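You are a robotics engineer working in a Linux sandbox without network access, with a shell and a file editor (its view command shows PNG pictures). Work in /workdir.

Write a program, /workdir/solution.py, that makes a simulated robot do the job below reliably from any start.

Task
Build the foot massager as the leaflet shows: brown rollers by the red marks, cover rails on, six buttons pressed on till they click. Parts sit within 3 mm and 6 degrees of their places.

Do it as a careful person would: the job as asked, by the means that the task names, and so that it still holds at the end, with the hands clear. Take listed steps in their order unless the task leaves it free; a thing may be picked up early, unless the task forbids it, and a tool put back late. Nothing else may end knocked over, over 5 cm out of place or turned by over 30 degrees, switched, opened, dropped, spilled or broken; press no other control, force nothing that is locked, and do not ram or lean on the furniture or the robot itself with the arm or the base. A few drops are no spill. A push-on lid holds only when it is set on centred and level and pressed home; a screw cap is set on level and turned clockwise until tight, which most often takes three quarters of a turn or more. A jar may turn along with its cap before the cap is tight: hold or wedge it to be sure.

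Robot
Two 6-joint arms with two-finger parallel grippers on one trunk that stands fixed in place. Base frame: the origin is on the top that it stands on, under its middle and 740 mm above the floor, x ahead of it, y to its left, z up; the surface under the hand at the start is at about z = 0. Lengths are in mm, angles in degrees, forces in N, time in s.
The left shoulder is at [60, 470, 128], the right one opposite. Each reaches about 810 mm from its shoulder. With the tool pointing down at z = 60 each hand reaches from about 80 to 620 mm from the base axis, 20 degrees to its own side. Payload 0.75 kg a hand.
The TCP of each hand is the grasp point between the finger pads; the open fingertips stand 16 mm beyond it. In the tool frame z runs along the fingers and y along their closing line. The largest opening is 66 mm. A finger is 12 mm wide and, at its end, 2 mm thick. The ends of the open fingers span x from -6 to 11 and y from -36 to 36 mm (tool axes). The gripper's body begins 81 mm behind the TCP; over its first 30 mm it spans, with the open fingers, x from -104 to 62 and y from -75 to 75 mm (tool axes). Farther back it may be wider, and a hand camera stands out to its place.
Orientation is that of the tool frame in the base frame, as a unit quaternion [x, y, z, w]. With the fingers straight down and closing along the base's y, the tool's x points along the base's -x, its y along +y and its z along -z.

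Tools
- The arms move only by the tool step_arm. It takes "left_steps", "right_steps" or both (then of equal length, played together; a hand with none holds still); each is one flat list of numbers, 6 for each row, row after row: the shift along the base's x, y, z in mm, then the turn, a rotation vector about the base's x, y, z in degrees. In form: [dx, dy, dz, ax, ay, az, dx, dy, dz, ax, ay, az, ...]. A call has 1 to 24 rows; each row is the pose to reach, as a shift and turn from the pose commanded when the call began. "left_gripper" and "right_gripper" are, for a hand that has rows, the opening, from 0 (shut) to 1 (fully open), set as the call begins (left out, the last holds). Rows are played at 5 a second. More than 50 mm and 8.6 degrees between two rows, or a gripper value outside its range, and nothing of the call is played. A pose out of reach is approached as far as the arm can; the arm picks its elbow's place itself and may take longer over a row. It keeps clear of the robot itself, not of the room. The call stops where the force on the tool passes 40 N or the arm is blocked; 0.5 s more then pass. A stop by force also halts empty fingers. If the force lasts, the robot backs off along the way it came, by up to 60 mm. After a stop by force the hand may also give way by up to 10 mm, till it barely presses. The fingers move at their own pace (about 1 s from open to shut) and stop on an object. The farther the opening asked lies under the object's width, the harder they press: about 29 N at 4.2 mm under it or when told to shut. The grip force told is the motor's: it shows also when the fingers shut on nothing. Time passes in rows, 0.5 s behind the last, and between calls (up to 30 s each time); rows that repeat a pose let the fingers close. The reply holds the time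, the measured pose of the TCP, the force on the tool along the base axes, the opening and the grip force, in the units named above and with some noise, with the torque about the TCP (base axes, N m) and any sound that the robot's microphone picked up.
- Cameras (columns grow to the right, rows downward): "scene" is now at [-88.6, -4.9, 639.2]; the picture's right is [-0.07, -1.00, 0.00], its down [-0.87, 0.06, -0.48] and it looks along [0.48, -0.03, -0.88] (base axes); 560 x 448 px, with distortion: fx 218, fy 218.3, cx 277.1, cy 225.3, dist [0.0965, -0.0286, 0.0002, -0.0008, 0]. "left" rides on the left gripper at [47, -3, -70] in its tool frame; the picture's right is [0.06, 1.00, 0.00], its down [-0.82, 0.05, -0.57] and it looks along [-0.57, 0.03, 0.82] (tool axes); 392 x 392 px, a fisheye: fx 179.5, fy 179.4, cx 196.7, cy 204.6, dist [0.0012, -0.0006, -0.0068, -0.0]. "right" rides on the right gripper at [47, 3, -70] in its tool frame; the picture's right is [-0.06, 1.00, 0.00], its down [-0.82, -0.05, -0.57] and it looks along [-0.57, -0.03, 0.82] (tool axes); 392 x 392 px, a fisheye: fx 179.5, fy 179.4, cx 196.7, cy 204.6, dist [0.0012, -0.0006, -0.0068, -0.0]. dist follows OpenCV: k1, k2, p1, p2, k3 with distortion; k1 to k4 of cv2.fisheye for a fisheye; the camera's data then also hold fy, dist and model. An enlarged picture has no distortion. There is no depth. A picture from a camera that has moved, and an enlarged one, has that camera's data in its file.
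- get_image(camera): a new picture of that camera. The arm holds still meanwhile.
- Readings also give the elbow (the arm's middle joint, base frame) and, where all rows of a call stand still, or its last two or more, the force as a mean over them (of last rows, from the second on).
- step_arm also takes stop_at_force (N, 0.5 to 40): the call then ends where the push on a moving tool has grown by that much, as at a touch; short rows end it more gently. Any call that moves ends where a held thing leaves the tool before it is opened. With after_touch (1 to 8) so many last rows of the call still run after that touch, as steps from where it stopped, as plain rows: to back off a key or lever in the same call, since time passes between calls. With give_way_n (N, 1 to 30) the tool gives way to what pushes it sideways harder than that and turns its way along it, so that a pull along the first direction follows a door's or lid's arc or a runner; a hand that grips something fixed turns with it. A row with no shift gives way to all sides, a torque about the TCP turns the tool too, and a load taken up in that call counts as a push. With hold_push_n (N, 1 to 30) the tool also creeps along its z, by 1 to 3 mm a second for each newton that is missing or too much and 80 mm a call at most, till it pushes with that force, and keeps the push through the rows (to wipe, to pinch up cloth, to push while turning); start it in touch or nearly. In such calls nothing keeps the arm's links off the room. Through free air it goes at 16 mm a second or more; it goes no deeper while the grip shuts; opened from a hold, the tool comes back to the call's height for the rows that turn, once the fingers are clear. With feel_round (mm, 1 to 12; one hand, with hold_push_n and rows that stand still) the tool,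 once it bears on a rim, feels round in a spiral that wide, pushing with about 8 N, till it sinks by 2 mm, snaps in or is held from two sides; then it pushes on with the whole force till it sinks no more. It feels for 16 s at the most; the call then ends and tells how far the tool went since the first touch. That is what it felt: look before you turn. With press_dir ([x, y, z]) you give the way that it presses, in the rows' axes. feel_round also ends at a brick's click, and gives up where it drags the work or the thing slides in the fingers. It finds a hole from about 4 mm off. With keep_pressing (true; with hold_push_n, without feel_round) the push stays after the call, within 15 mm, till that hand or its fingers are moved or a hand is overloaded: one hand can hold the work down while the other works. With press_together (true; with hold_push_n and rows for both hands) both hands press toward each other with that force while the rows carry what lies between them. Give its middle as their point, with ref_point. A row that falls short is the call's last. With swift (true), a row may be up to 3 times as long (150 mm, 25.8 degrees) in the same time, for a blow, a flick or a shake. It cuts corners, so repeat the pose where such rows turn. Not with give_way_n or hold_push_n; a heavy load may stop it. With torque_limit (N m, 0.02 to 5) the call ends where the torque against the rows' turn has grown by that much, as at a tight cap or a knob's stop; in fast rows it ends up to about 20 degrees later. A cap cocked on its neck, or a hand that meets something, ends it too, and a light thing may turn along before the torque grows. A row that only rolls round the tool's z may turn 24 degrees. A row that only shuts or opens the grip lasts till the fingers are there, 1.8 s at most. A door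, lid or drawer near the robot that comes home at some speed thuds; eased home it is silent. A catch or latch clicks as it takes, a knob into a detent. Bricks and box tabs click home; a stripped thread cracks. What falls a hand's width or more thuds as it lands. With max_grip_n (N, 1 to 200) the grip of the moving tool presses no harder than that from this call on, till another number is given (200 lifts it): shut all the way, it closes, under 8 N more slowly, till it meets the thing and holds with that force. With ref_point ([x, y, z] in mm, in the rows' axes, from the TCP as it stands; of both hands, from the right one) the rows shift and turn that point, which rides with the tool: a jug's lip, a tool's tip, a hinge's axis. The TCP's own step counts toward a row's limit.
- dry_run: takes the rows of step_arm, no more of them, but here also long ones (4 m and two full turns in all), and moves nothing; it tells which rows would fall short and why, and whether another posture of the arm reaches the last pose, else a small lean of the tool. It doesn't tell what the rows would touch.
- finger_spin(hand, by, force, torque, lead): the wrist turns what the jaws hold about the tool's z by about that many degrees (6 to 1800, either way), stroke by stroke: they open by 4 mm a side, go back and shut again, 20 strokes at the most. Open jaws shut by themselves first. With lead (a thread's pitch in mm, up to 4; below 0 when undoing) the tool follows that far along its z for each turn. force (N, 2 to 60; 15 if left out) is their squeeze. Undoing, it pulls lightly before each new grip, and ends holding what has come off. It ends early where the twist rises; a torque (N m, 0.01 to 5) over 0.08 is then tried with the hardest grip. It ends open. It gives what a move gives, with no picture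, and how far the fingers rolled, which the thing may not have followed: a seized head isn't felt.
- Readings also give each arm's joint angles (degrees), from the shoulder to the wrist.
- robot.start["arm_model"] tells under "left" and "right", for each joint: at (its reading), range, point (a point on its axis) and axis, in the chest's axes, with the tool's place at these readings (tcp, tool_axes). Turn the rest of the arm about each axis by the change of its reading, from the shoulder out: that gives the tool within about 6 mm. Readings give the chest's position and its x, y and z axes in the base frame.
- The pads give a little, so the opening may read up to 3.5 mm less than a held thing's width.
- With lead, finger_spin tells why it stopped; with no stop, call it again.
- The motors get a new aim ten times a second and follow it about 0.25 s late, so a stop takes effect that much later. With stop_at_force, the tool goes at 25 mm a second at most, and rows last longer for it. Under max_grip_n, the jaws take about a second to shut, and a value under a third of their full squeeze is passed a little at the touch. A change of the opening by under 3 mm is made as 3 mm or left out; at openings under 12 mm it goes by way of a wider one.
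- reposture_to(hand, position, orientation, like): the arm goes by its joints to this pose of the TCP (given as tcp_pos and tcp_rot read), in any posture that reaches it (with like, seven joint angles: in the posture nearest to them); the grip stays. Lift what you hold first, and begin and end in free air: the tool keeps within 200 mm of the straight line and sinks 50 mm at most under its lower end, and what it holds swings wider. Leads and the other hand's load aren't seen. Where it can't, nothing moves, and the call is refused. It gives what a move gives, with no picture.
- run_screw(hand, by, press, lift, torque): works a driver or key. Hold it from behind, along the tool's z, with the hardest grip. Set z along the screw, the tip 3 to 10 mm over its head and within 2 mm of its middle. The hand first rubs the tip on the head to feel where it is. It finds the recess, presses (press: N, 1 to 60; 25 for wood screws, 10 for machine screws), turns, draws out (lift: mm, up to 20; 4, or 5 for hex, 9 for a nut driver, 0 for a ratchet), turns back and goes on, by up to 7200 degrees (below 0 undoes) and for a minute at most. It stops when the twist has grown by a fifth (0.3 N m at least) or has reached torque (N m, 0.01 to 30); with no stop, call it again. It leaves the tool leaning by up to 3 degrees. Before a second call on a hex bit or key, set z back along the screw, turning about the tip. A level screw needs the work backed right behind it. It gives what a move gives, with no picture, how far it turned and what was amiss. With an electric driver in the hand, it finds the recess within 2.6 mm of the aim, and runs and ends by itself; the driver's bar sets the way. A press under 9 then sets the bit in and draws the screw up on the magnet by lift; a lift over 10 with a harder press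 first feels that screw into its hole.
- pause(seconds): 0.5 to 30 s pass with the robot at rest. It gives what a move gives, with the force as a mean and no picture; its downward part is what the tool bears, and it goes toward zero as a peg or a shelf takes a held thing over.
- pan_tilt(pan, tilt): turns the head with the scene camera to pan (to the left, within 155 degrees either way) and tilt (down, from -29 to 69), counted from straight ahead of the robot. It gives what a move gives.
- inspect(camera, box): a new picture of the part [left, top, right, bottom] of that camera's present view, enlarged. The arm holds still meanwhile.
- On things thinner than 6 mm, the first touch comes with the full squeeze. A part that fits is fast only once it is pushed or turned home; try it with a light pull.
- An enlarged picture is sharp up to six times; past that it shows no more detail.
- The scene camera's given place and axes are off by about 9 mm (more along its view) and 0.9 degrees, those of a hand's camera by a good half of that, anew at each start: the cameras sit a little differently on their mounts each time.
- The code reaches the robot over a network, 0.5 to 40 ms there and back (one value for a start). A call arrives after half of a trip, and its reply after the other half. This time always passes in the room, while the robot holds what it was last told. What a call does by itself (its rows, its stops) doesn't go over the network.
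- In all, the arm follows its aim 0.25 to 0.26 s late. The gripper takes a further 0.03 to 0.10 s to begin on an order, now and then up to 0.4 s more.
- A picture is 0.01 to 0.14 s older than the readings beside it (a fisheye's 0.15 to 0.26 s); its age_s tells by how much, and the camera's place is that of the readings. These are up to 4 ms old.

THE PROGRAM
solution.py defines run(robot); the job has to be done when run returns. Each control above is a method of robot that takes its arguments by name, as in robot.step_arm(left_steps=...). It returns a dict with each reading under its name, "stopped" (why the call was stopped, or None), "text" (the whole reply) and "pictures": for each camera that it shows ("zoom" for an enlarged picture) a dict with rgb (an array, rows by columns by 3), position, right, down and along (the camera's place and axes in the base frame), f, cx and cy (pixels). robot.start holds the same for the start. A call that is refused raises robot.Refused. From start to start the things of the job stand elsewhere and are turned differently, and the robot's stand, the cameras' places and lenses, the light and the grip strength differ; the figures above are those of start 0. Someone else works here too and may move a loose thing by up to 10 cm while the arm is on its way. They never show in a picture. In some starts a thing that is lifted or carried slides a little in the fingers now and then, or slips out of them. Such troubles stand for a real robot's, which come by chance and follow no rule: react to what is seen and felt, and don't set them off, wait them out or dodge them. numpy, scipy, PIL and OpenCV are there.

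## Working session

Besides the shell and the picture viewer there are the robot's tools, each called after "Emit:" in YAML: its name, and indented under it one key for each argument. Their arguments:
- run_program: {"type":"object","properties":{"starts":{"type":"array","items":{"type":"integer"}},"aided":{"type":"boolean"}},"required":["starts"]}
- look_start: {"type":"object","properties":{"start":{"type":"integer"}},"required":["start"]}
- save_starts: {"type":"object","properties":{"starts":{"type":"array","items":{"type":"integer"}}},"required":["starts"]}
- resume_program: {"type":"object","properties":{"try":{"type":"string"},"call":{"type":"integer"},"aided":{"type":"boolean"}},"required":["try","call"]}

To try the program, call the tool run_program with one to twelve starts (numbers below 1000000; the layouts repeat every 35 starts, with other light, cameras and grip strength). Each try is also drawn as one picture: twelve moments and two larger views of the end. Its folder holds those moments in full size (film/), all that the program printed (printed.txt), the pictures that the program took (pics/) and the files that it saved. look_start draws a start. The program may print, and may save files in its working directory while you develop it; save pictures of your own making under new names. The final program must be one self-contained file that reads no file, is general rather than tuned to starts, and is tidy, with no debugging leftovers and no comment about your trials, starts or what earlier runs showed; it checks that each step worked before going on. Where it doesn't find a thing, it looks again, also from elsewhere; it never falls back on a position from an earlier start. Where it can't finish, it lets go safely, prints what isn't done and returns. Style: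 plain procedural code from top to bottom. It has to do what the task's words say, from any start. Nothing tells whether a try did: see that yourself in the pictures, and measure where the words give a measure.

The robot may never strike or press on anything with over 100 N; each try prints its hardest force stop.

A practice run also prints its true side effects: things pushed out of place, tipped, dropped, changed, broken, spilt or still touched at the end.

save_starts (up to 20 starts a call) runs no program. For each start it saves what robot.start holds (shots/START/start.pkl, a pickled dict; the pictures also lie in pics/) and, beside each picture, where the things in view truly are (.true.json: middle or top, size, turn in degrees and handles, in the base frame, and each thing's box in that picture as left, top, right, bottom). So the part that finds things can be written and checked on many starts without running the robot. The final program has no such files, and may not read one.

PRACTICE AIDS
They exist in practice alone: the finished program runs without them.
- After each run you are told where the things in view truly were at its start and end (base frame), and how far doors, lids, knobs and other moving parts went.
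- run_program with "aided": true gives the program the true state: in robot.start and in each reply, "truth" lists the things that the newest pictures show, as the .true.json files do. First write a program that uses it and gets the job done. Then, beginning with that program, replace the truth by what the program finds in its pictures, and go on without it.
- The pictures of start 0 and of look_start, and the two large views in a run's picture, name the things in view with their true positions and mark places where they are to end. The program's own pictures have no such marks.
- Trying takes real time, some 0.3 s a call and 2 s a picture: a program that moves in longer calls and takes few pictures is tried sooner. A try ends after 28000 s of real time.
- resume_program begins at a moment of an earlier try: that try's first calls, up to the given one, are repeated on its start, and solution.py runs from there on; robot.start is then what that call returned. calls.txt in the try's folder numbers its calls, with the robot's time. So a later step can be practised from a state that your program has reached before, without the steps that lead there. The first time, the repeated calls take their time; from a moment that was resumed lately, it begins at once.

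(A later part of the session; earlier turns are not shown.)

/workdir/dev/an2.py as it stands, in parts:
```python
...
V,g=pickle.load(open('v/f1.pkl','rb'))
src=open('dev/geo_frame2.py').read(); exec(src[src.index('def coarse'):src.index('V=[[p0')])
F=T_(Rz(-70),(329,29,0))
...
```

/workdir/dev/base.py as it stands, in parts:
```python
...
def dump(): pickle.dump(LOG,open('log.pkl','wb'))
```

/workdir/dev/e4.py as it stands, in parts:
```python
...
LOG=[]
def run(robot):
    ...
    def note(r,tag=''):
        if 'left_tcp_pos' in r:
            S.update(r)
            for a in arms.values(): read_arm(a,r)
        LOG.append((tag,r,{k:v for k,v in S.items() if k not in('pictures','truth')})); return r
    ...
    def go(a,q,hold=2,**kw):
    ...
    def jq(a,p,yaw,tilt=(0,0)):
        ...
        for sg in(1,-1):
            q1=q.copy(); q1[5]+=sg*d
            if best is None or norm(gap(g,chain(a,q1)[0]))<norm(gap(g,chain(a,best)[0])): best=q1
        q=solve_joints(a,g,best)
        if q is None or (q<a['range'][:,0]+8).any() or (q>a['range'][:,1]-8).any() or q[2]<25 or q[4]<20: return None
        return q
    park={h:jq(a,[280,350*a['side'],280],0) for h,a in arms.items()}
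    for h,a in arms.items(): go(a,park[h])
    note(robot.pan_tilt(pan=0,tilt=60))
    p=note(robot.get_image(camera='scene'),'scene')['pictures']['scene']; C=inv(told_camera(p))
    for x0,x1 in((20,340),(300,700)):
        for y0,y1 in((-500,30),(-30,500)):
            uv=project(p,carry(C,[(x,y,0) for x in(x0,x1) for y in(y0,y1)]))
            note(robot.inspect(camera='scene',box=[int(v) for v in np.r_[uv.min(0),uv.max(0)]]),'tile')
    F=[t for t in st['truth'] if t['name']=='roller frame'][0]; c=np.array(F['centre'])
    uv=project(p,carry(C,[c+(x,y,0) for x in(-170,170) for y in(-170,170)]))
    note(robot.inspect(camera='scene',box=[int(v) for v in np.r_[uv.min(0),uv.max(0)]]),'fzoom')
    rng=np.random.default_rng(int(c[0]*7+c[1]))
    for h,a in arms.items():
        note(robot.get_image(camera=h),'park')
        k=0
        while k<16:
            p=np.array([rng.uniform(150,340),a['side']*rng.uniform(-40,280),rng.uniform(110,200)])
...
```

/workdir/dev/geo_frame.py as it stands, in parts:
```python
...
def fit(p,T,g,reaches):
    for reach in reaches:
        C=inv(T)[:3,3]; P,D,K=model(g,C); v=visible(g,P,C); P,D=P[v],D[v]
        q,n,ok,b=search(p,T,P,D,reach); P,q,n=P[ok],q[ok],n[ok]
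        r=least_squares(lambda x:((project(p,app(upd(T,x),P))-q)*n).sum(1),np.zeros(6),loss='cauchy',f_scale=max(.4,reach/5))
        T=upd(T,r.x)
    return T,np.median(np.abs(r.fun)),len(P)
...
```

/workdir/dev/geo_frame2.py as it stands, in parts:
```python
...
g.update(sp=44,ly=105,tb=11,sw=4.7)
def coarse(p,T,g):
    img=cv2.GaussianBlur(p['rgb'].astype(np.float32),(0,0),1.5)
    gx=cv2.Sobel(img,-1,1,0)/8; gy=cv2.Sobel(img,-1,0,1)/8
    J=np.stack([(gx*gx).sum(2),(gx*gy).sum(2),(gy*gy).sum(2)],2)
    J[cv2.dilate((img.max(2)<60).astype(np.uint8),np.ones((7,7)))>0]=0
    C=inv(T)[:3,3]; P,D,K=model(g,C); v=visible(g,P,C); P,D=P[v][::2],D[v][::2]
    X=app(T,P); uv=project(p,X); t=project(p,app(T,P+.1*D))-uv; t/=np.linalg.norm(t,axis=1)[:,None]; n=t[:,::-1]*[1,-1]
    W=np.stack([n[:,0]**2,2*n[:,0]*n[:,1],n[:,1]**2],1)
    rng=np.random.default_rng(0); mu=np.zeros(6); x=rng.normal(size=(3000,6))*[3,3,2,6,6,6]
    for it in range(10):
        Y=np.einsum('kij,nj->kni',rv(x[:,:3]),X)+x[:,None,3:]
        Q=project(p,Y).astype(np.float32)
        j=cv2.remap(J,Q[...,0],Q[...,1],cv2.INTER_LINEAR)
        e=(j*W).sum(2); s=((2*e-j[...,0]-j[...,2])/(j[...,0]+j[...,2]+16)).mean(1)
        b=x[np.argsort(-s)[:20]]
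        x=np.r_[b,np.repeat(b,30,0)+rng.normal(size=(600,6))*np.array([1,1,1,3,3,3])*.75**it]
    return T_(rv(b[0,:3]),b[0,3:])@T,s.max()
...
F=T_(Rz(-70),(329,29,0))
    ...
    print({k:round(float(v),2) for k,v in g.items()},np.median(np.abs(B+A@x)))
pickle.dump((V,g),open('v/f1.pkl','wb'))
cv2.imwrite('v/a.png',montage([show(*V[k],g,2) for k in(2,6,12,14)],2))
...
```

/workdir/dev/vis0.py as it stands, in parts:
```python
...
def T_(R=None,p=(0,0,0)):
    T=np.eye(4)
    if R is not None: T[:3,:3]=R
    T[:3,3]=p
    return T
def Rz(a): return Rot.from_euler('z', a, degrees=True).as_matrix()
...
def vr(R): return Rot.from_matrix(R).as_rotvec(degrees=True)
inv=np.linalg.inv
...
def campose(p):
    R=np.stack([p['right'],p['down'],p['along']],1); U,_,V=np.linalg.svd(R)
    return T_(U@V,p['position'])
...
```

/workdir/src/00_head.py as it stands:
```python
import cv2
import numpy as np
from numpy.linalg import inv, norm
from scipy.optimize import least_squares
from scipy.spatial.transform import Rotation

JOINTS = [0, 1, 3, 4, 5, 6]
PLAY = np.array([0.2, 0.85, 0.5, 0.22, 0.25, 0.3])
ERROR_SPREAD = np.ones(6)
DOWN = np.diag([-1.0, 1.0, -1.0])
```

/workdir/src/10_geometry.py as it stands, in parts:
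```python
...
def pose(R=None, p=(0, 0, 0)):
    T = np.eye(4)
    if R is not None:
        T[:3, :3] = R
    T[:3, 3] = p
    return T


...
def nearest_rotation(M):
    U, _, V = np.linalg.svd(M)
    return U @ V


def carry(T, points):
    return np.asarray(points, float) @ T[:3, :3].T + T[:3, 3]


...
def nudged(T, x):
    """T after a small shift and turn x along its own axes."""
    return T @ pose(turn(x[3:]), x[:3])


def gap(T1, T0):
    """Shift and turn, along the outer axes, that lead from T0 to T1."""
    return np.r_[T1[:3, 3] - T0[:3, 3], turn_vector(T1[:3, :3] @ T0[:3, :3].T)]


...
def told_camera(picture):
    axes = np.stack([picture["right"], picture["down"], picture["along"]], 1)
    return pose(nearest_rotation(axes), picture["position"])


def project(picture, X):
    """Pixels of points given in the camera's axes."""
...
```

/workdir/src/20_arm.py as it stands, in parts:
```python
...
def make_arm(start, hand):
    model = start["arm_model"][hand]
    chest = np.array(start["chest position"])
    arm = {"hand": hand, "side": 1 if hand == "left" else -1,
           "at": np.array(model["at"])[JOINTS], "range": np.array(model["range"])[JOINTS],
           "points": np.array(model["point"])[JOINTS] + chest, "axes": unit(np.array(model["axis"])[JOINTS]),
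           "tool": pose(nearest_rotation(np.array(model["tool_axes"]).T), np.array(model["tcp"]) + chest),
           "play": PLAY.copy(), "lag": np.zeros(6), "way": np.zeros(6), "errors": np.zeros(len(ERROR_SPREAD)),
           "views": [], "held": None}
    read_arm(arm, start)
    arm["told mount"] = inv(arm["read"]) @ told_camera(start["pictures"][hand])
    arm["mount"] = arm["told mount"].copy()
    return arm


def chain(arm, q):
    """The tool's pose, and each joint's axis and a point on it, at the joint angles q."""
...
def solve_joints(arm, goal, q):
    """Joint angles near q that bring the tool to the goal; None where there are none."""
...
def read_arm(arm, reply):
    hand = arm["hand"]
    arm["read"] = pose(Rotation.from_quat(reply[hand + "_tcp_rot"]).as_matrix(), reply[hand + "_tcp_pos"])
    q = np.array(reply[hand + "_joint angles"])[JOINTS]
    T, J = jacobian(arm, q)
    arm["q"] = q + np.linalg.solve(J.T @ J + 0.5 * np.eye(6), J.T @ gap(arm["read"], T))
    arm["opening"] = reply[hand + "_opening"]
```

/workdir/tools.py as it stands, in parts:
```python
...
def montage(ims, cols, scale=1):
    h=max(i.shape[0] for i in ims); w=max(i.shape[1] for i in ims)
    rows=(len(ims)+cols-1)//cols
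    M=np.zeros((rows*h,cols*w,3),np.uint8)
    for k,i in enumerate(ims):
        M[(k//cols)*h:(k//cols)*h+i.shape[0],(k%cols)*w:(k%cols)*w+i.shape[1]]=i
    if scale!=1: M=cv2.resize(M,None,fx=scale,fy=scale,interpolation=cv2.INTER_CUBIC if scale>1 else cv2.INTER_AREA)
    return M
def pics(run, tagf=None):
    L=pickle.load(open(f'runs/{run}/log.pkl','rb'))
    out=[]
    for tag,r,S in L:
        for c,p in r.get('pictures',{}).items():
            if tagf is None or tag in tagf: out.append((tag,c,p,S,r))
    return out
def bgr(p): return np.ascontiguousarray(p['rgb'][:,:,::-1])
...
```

View /workdir/v/a.png

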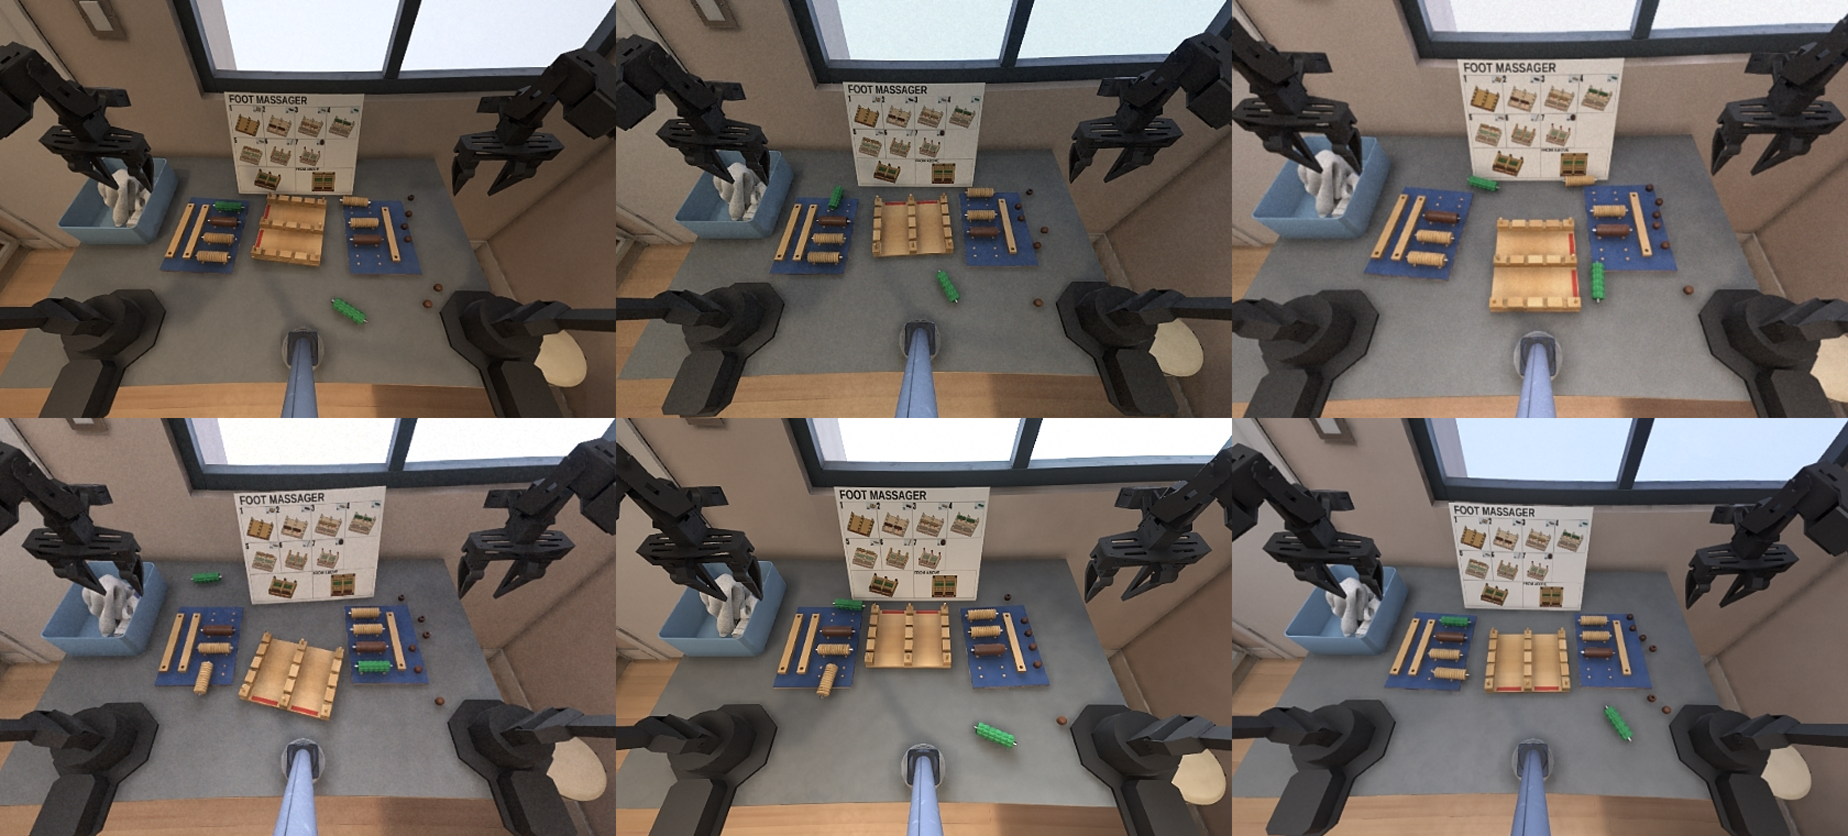

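View /workdir/v/b.png

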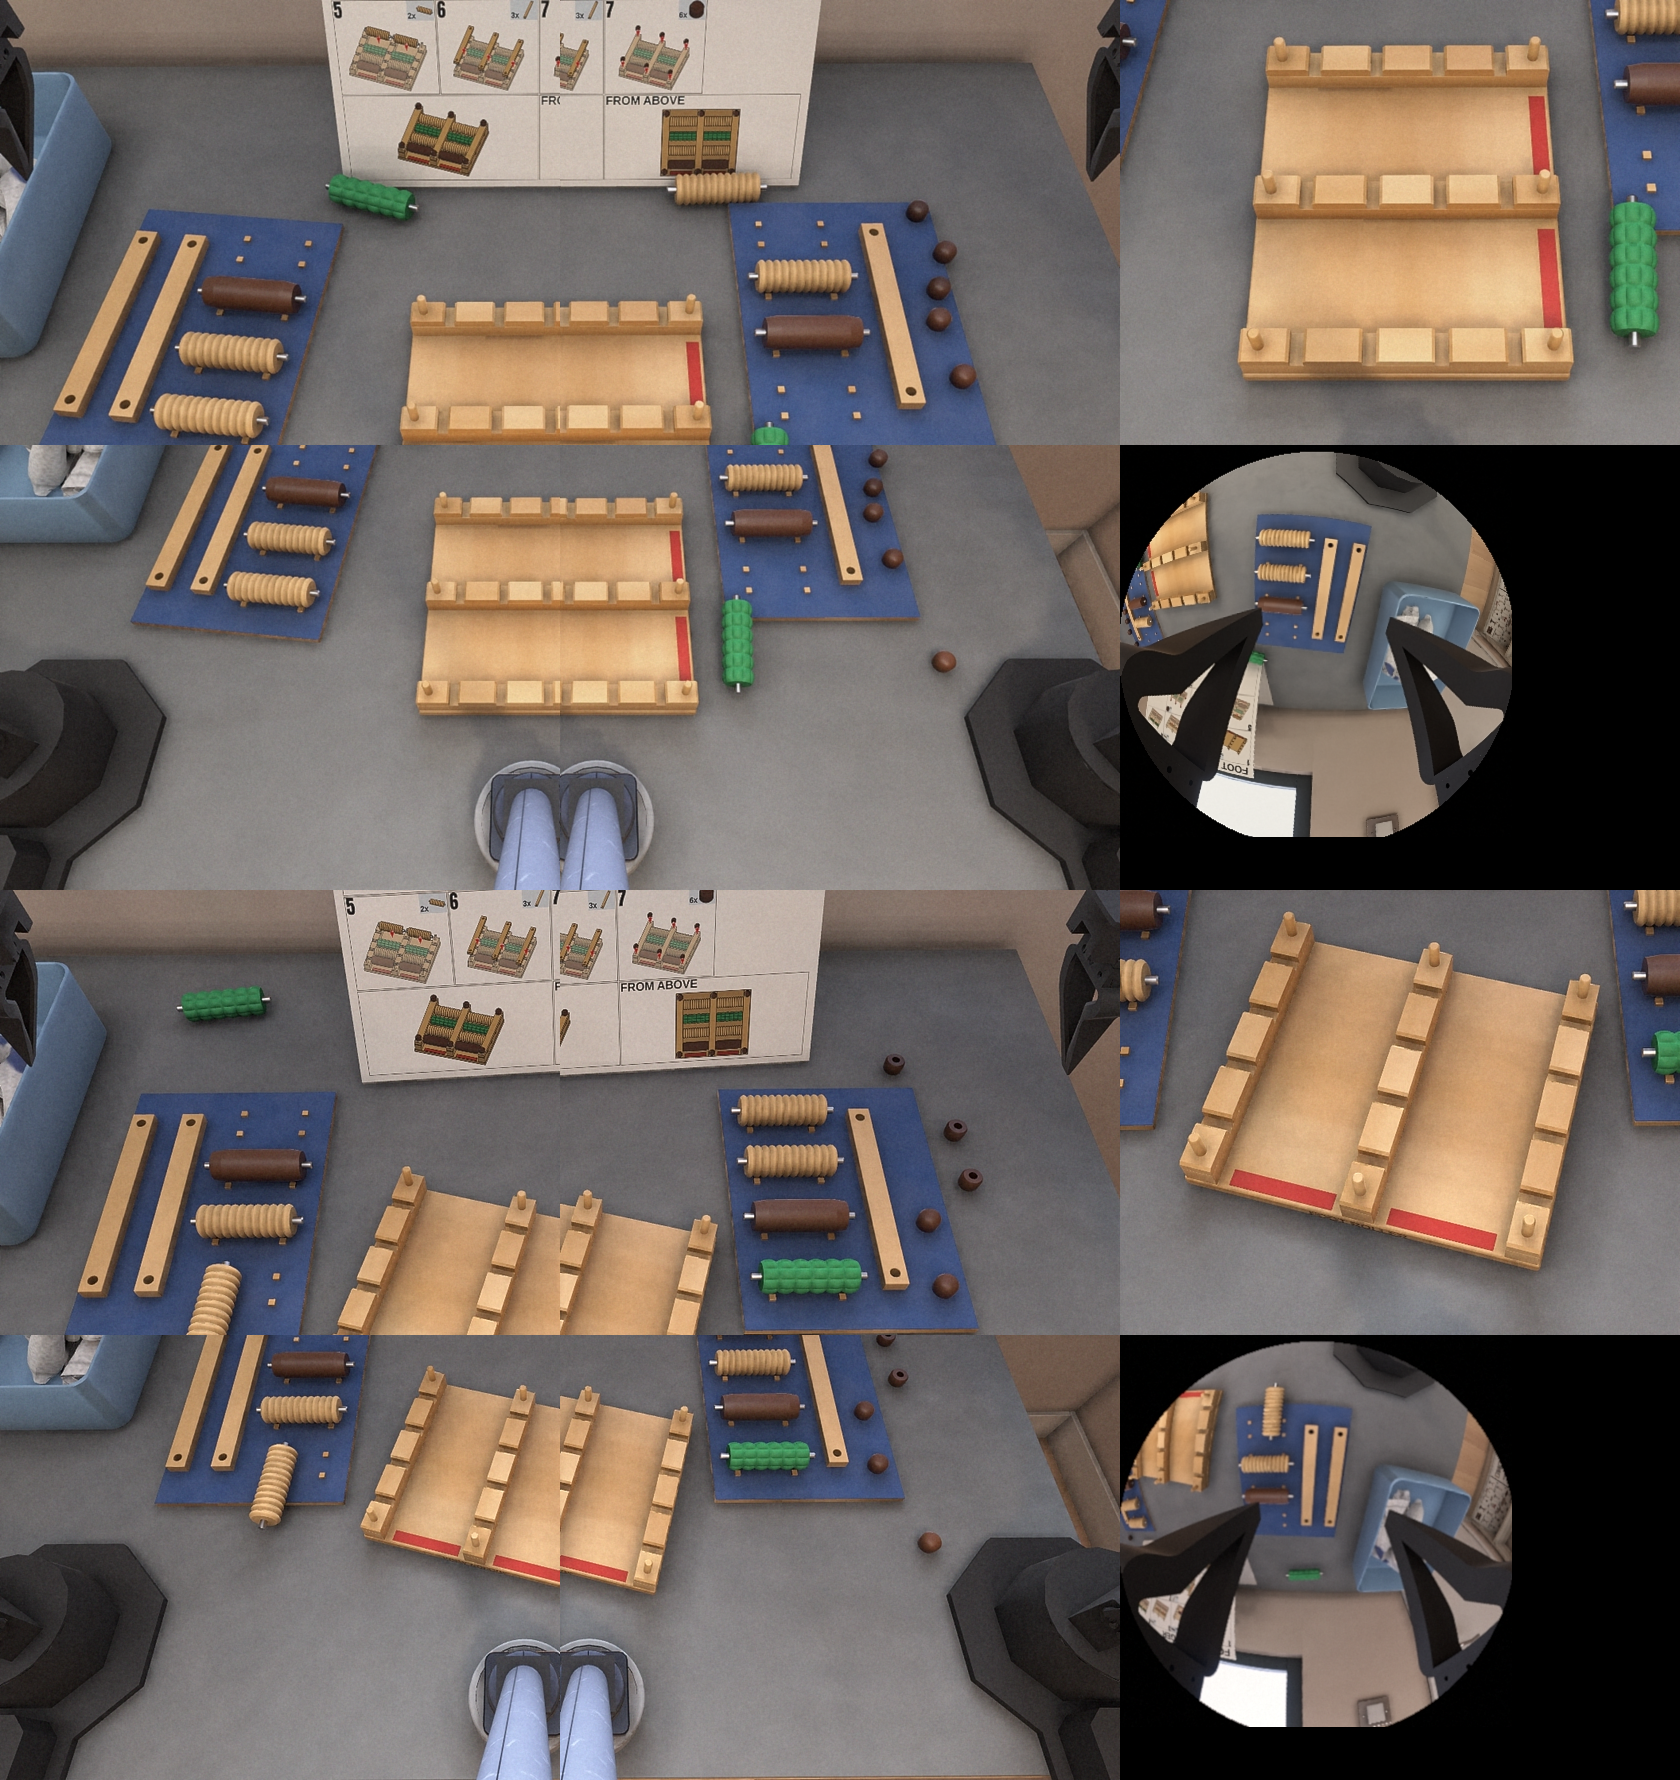

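```bash
cd /workdir; cat > dev/an4.py <<'E'
from geo_frame import *
V,g=pickle.load(open('v/f1.pkl','rb'))
src=open('dev/geo_frame2.py').read(); exec(src[src.index('def coarse'):src.index('V=[[p0')])
out={}
for s in (4,5,12,26,27,31):
    L=pickle.load(open(f'runs/009_start{s}/log.pkl','rb')); st=L[0][1]
    t=[t for t in st['truth'] if t['name']=='roller frame'][0]; F=T_(Rz(t['yaw']),t['centre'][:2]+[0])
    o=[]; prev=None
    for tag,r,S in L:
        if tag in('cal','fzoom'):
            h,p=list(r['pictures'].items())[0]; Cr=campose(p)
            T,sc=coarse(p,inv(Cr)@F,g); T,e,n=fit(p,T,g,[4,3,2,2]); Ct=F@inv(T)
            o.append((h,T,Cr,S,sc,e,n))
    out[s]=({k:v for k,v in st.items()},F,o)
    for h in('zoom','left','right'):
        d=np.array([np.r_[(F@inv(T))[:3,3]-Cr[:3,3],vr((F@inv(T))[:3,:3]@Cr[:3,:3].T),sc,e] for hh,T,Cr,S,sc,e,n in o if hh==h])
        print(s,h,'med',np.median(d,0).round(1),'std',d.std(0).round(1),'minscore',d[:,6].min().round(2))
pickle.dump(out,open('v/cal.pkl','wb'))
E
time python3 dev/an4.py
```

```text
4 zoom med [ 6.4 -6.9 -3.2 -0.2 -1.1  0.6  0.8  0.2] std [0. 0. 0. 0. 0. 0. 0. 0.] minscore 0.78
4 left med [-2.4  1.5  1.   0.5 -2.  -4.   0.5  0.3] std [3.2 3.4 2.6 0.8 0.8 0.3 0.1 0.1] minscore 0.18
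4 right med [ 3.7 -3.3  4.2 -2.4  1.6 -0.9  0.6  0.3] std [2.2 2.6 5.9 0.3 1.  0.7 0.1 0.1] minscore 0.17
5 zoom med [-0.7 -4.7  2.8  0.2  0.3  0.   0.8  0.2] std [0. 0. 0. 0. 0. 0. 0. 0.] minscore 0.79
5 left med [ 7.4  6.7  2.1  1.8 -0.9 -2.2  0.5  0.2] std [4.5 2.5 1.7 0.4 0.6 0.5 0.1 0. ] minscore 0.36
5 right med [-0.4 -1.9  4.  -0.1 -0.6 -0.2  0.5  0.2] std [1.4 1.6 1.1 0.4 0.2 0.2 0.1 0. ] minscore 0.18
12 zoom med [-4.1 -2.9 -6.7  0.5 -0.4  0.1  0.8  0.2] std [0. 0. 0. 0. 0. 0. 0. 0.] minscore 0.83
12 left med [-3.6 -5.1 -5.  -0.6  0.3 -2.5  0.6  0.3] std [2.2 3.4 1.3 0.7 0.7 0.2 0.1 0. ] minscore 0.36
12 right med [-6.6 -1.1  2.1  2.4  0.3  0.5  0.5  0.3] std [3.3 2.9 2.7 0.3 0.7 0.3 0.1 0.1] minscore 0.29
26 zoom med [-12.3  -8.9   4.5   0.4   0.1  -0.2   0.8   0.2] std [0. 0. 0. 0. 0. 0. 0. 0.] minscore 0.84
26 left med [-6.9 -7.  -6.5  0.4 -3.1 -0.7  0.5  0.3] std [2.3 2.4 1.9 0.9 0.5 0.5 0.1 0. ] minscore 0.34
26 right med [-2.9 -6.5  3.2  0.9  2.  -0.1  0.5  0.3] std [3.9 3.5 2.3 0.8 0.5 0.5 0.1 0. ] minscore 0.29
27 zoom med [17.   0.5 -2.   0.3  1.2  0.5  0.8  0.3] std [0. 0. 0. 0. 0. 0. 0. 0.] minscore 0.83
27 left med [-9.1 -2.5 -0.4 -2.4  1.9  1.2  0.5  0.3] std [4.2 3.4 2.8 0.3 0.7 0.4 0.1 0. ] minscore 0.35
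27 right med [-3.1  6.3  2.9  1.6 -1.1  3.9  0.5  0.3] std [2.4 1.6 1.7 0.5 0.7 0.4 0.1 0. ] minscore 0.31
31 zoom med [ 3.9  2.4 -9.9 -1.  -0.1 -0.   0.8  0.2] std [0. 0. 0. 0. 0. 0. 0. 0.] minscore 0.83
31 left med [-1.2 -3.8  6.8  0.4 -3.  -0.7  0.6  0.2] std [2.6 3.8 2.5 0.6 0.3 0.7 0.1 0. ] minscore 0.4
31 right med [ 4.  -2.4 -4.1 -0.2  0.3  2.9  0.5  0.3] std [1.9 1.7 1.5 0.4 0.7 0.2 0.1 0. ] minscore 0.26
real	2m7.097s
user	2m4.370s
sys	0m6.353s
```

```bash
cd /workdir; cat > dev/an4b.py <<'E'
import pickle,sys
for f in('00_head','10_geometry','20_arm'): exec(open(f'src/{f}.py').read())
np.set_printoptions(suppress=True,linewidth=200,precision=2)
D=pickle.load(open('v/cal.pkl','rb'))
def feats(a,q):
    T,ax,pt=chain(a,q)
    coms=[(pt[1]+pt[2])/2,(pt[2]+pt[4])/2,(pt[4]+T[:3,3])/2]; m=[.8,.9,.9]; first=[1,2,4]
    tau=np.zeros(6)
    for j in range(6):
        for c,mm,fj in zip(coms,m,first):
            if j<=max(fj,3 if fj==2 else fj): tau[j]+=ax[j]@np.cross((c-pt[j])/1000,[0,0,-9.81*mm])
    return tau
def run(kind,verbose=False):
  allr=[]
  for s,(st,F,o) in D.items():
    for h in('left','right'):
        a=make_arm(st,h); obs=[]
        for hh,T,Cr,S,sc,e,n in o:
            if hh==h and sc>.33:
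                read_arm(a,S); M=inv(a['read'])@Cr; obs.append((a['q'].copy(),T,Cr,feats(a,a['q']),M))
        M=np.mean([x[4] for x in obs],0); M[:3,:3]=nearest_rotation(M[:3,:3])
        obs=[(solve_joints(a,Cr@inv(M),q),T,Cr,tau) for q,T,Cr,tau,_ in obs]
        def res(x):
            r=[]; Fx=nudged(F,[x[0],x[1],0,0,0,x[2]]); Mx=nudged(M,x[3:9])
            for q,T,Cr,tau in obs:
                dq=x[9:15].copy()
                if 'sag' in kind: dq=dq+x[15:21]*tau
                if 'scale' in kind: dq=dq+x[21:27]*(q-[40,10,90,0,70,0])/57
                if 'sign' in kind: dq=dq+x[27:33]*np.tanh(tau*20)
                B=nudged(np.eye(4),x[33:39]) if 'base' in kind else np.eye(4)
                C=B@chain(a,q+dq)[0]@Mx; g=gap(Fx@inv(T)@pose(p=[0,0,100]),C@pose(p=[0,0,100])); r.append(g*[1,1,1,3,3,3])
            return np.r_[np.concatenate(r),x[:3]*1,x[3:6]/10,x[6:9]/1,x[9:15]/5,x[15:33]/3,x[33:]/5]
        r=least_squares(res,np.zeros(39),loss='soft_l1',f_scale=.7); e=r.fun[:6*len(obs)].reshape(-1,6)/[1,1,1,3,3,3]; allr.append(e)
        if verbose: print(s,h,'mount',r.x[3:9],'off',r.x[9:15],'sag',r.x[15:21],'rms',np.sqrt((e**2).mean(0)))
  e=np.concatenate(allr); print(kind,'rms',np.sqrt((e**2).mean(0)),'med',np.median(np.abs(e),0))
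run('');run('sag',True);run('sag scale');run('sag sign');run('sag base')
E
time python3 dev/an4b.py
```

```text
 rms [0.59 0.51 0.8  0.14 0.15 0.1 ] med [0.35 0.3  0.38 0.08 0.09 0.06]
4 left mount [ 1.17 -1.55 -2.9  -0.13 -0.05  0.08] off [ 0.92 -0.23  0.66 -1.76 -0.44 -3.42] sag [-0.    0.02 -0.16  0.24  0.22  0.  ] rms [0.46 0.45 0.47 0.21 0.16 0.1 ]
4 right mount [ 4.65  0.14 -2.79  0.15  0.16  0.12] off [-0.94  0.73 -1.71  0.39  2.55  1.06] sag [-0.   -0.02  0.33 -0.36 -0.54  0.  ] rms [0.3  0.86 0.69 0.11 0.1  0.12]
5 left mount [ 5.56  2.14 -1.89 -0.5  -0.27 -0.17] off [ 0.18  0.57  0.38 -2.02  1.6  -1.34] sag [ 0.   -0.01 -0.21 -0.19  0.28  0.  ] rms [0.53 0.33 0.69 0.12 0.13 0.08]
5 right mount [ 0.16 -0.65 -4.46  0.07  0.14  0.13] off [ 0.24 -0.08  0.61 -0.88 -0.11  0.78] sag [-0.    0.01 -0.21 -0.04  0.43  0.  ] rms [0.6  0.44 0.71 0.14 0.1  0.12]
12 left mount [-2.87  1.88  5.59 -0.2  -0.92 -0.3 ] off [ 0.43 -0.16  0.67 -0.21 -1.04 -2.11] sag [-0.    0.02 -0.08 -0.18  0.04  0.  ] rms [0.3  0.35 0.61 0.08 0.13 0.08]
12 right mount [ 4.89 -0.07 -3.23 -0.23  0.08 -0.02] off [ 0.01 -0.96  1.12  1.56 -1.76 -0.8 ] sag [ 0.    0.02 -0.06  0.65  0.2   0.  ] rms [0.56 0.7  0.91 0.24 0.14 0.11]
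26 left mount [-2.98  0.14  5.48 -0.41 -0.14 -0.11] off [ 1.81 -0.01  0.   -3.22 -1.94  0.86] sag [ 0.    0.03  0.08  0.02 -0.22  0.  ] rms [0.49 0.27 0.77 0.08 0.2  0.1 ]
26 right mount [ 3.5  -3.9  -4.58  0.09 -0.3  -0.31] off [-1.11 -0.34  0.71  2.72  0.55 -1.3 ] sag [-0.    0.01 -0.16 -0.01  0.48  0.  ] rms [0.83 0.59 0.86 0.1  0.18 0.13]
27 left mount [-5.94 -3.03  1.77  0.22 -0.05  0.03] off [-0.56 -0.26  1.54  2.71 -0.88 -0.47] sag [ 0.    0.   -0.46  0.25  0.24  0.  ] rms [0.86 0.53 0.63 0.14 0.19 0.11]
27 right mount [ 5.22  4.49 -2.59 -0.01  0.47  0.13] off [ 0.68 -0.5   1.67 -0.59 -2.38 -2.87] sag [ 0.    0.02 -0.3   0.26 -0.02  0.  ] rms [0.86 0.57 0.49 0.07 0.15 0.08]
31 left mount [ -1.54   2.01 -10.44   0.53  -0.05  -0.08] off [ 1.31  0.27 -0.1  -3.16 -1.63  1.17] sag [ 0.    0.    0.05 -0.24 -0.3   0.  ] rms [0.45 0.46 0.38 0.09 0.12 0.08]
31 right mount [-1.09 -2.29  4.75 -0.43  0.21  0.04] off [-0.18 -0.14  0.81 -0.51  0.85 -2.93] sag [ 0.    0.01 -0.24  0.    0.59  0.  ] rms [0.41 0.59 1.38 0.15 0.14 0.08]
sag rms [0.59 0.53 0.75 0.13 0.15 0.1 ] med [0.32 0.29 0.38 0.08 0.1  0.06]
sag scale rms [0.56 0.47 0.72 0.14 0.15 0.11] med [0.32 0.23 0.36 0.08 0.09 0.06]
sag sign rms [0.59 0.49 0.75 0.13 0.15 0.1 ] med [0.31 0.28 0.39 0.07 0.09 0.06]
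sag base rms [0.53 0.47 0.64 0.13 0.13 0.09] med [0.27 0.27 0.3  0.08 0.08 0.05]
real	1m18.805s
user	1m18.773s
sys	0m0.036s
```

```bash
cd /workdir
python3 - <<'E'
s=open('/workdir/dev/e4.py').read()
head=s[:s.index("    note(robot.pan_tilt")]
open('/workdir/dev/ehead.py','w').write(head+'''
    def lin(a,d,w=(0,0,0),n=None,hold=2,tag='',**kw):
        x=np.r_[d,w].astype(float); n=n or int(max(1,np.ceil(norm(d)/30),np.ceil(norm(w)/7)))
        return note(robot.step_arm(**{a['hand']+'_steps':[float(v) for k in list(range(1,n+1))+[n]*hold for v in x*k/n]},**kw),tag)
    def grip(a,g,**kw): return lin(a,[0,0,0],hold=6,**{a['hand']+'_gripper':g},**kw)
    def pic(c,tag): return note(robot.get_image(camera=c),tag)
    def zoom(c,box,tag): return note(robot.inspect(camera=c,box=[int(v) for v in box]),tag)
    def szoom(P,r,tag):
        p=pic('scene','x')['pictures']['scene']; uv=project(p,carry(inv(told_camera(p)),P)); return zoom('scene',np.r_[uv-r,uv+r],tag)
    L,R=arms['left'],arms['right']
''')
E
cat > dev/e5.py <<'E'
    note(robot.pan_tilt(pan=0,tilt=50))
    # side views of the gripper
    go(R,jq(R,[330,-20,250],90)); szoom([330,-20,340],80,'gside')
    go(L,jq(L,[200,250,170],-60,(-25,-15)));  pic('left','gside')
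    go(R,jq(R,[330,-20,250],0)); szoom([330,-20,340],80,'gside'); pic('left','gside')
    go(L,park['left'])
    go(R,jq(R,[300,-20,110],0))
    for g in(1,.6,.33,.1):
        grip(R,g); zoom('right',[110,130,290,310],'fz')
    grip(R,1)
    # smooth roller
    for name,p,yaw,z in(('smooth',[273,-200],90,29),('ribbed',[339,-200],90,29),('green',[103,-248],50,22),('rail',[285,-281],0,25),('button',[230,-333],0,27)):
        go(R,jq(R,p+[120],yaw)); grip(R,.85)
        q=jq(R,p+[z+40],yaw); go(R,q); go(R,q); pic('right',name); zoom('right',[120,60,280,220],name)
        q=jq(R,p+[z],yaw); go(R,q); go(R,q); pic('right',name)
        grip(R,0); print(name,S['right_opening'],S['right_finger_force'],S['right_tcp_pos'])
        lin(R,[0,0,50]); pic('right',name); zoom('right',[130,90,270,230],name)
        lin(R,[0,0,100]); go(R,jq(R,[250,-150,230],-25 if name=='button' else 0))
        if name=='button':
            go(R,jq(R,[200,-40,300],90,(75,0)))
            szoom([200,-40,300],30,name+'s')
        else: szoom([250,-150,230],45 if name=='rail' else 28,name+'s')
        go(R,jq(R,p+[120],yaw)); go(R,jq(R,p+[z+3],yaw)); grip(R,.85); lin(R,[0,0,100])
    # stiffness: shut fingers on the table
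    grip(R,0)
    for p,t in(([130,-120],0),([330,-420],0)):
        go(R,jq(R,p+[120],30)); go(R,jq(R,p+[30],30))
        for k in range(40):
            r=lin(R,[0,0,-2],tag='push'); print(k,r['right_tcp_pos'],r['right_mean force'],r['right_joint angles'],r['stopped'])
            if k%4==0: pic('right','pushpic')
            if r['right_mean force'][2]>25 or r['stopped']: break
        lin(R,[0,0,150])
    pickle.dump(LOG,open('log.pkl','wb'))
E
cat src/00_head.py src/10_geometry.py src/20_arm.py dev/ehead.py dev/e5.py > solution.py
```

```text
(no output)
```

Emit:
run_program:
  starts: [0]
  aided: true

```text
start 0: the program crashed; ended at 6 s after 3 calls; force stops 0; side effects: none; picture: runs/010_start0/film.png
truly, at the start (base frame, mm): roller frame middle [329.0, 29.0, 29.0], turned -70.0 degrees; smooth foot roller middle [335.0, 267.0, 23.0], turned -89.0 degrees; ribbed foot roller middle [174.0, 251.0, 23.0], turned -140.0 degrees; knobbed foot roller middle [401.0, 269.0, 23.0], turned -89.0 degrees; ribbed foot roller middle [269.0, 266.0, 23.0], turned -89.0 degrees; smooth foot roller middle [273.0, -200.0, 23.0], turned -90.0 degrees; ribbed foot roller middle [423.0, -211.0, 23.0], turned -179.0 degrees; knobbed foot roller middle [103.0, -248.0, 16.0], turned 50.0 degrees; ribbed foot roller middle [339.0, -200.0, 23.0], turned -90.0 degrees; cover rail middle [300.0, 348.0, 14.0], turned -89.0 degrees; cover rail middle [298.0, 399.0, 14.0], turned -89.0 degrees; cover rail middle [305.0, -281.0, 14.0], turned -90.0 degrees; wooden button middle [53.0, -329.0, 9.0], turned 169.0 degrees; wooden button middle [230.0, -333.0, 17.0], turned -90.0 degrees; wooden button middle [280.0, -333.0, 17.0], turned -90.0 degrees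; wooden button middle [330.0, -333.0, 17.0], turned -90.0 degrees
truly, at the end (base frame, mm): roller frame middle [329.0, 29.0, 29.0], turned -70.0 degrees; smooth foot roller middle [335.0, 267.0, 23.0], turned -89.0 degrees; ribbed foot roller middle [174.0, 251.0, 23.0], turned -140.0 degrees; knobbed foot roller middle [401.0, 269.0, 23.0], turned -89.0 degrees; ribbed foot roller middle [269.0, 266.0, 23.0], turned -89.0 degrees; smooth foot roller middle [273.0, -200.0, 23.0], turned -90.0 degrees; ribbed foot roller middle [423.0, -211.0, 23.0], turned -179.0 degrees; knobbed foot roller middle [103.0, -248.0, 16.0], turned 50.0 degrees; ribbed foot roller middle [339.0, -200.0, 23.0], turned -90.0 degrees; cover rail middle [300.0, 348.0, 14.0], turned -89.0 degrees; cover rail middle [298.0, 399.0, 14.0], turned -89.0 degrees; cover rail middle [305.0, -281.0, 14.0], turned -90.0 degrees; wooden button middle [53.0, -329.0, 9.0], turned 169.0 degrees; wooden button middle [230.0, -333.0, 17.0], turned -90.0 degrees; wooden button middle [280.0, -333.0, 17.0], turned -90.0 degrees; wooden button middle [330.0, -333.0, 17.0], turned -90.0 degrees
Traceback (most recent call last):
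  File "solution.py", line 190, in run
    go(R,jq(R,[330,-20,250],90)); szoom([330,-20,340],80,'gside')
    ~~^^^^^^^^^^^^^^^^^^^^^^^^^^
  File "solution.py", line 155, in go
    Ts=[chain(a,q0+(q-q0)*k/n)[0] for k in range(n+1)]
                    ~^~~
TypeError: unsupported operand type(s) for -: 'NoneType' and 'float'
```

```bash
cd /workdir; R=$(ls runs | tail -1); echo $R; python3 -c "
from tools import *
P=pics('$R',('gside','fz'))
cv2.imwrite('v/a.png',montage([bgr(p[2]) for p in P],4,.85))
P=pics('$R',[n+s for n in('smooth','ribbed','green','rail','button') for s in('','s')])
cv2.imwrite('v/b.png',montage([bgr(p[2])[:392,-476:-84] if p[2]['rgb'].shape[1]>400 else bgr(p[2]) for p in P],6,.8))
"
```

```text
010_start0Traceback (most recent call last):
  File "<string>", line 3, in <module>
    P=pics('010_start0',('gside','fz'))
  File "/workdir/tools.py", line 11, in pics
    L=pickle.load(open(f'runs/{run}/log.pkl','rb'))
                  ~~~~^^^^^^^^^^^^^^^^^^^^^^^^^^^^
FileNotFoundError: [Errno 2] No such file or directory: 'runs/010_start0/log.pkl'
```

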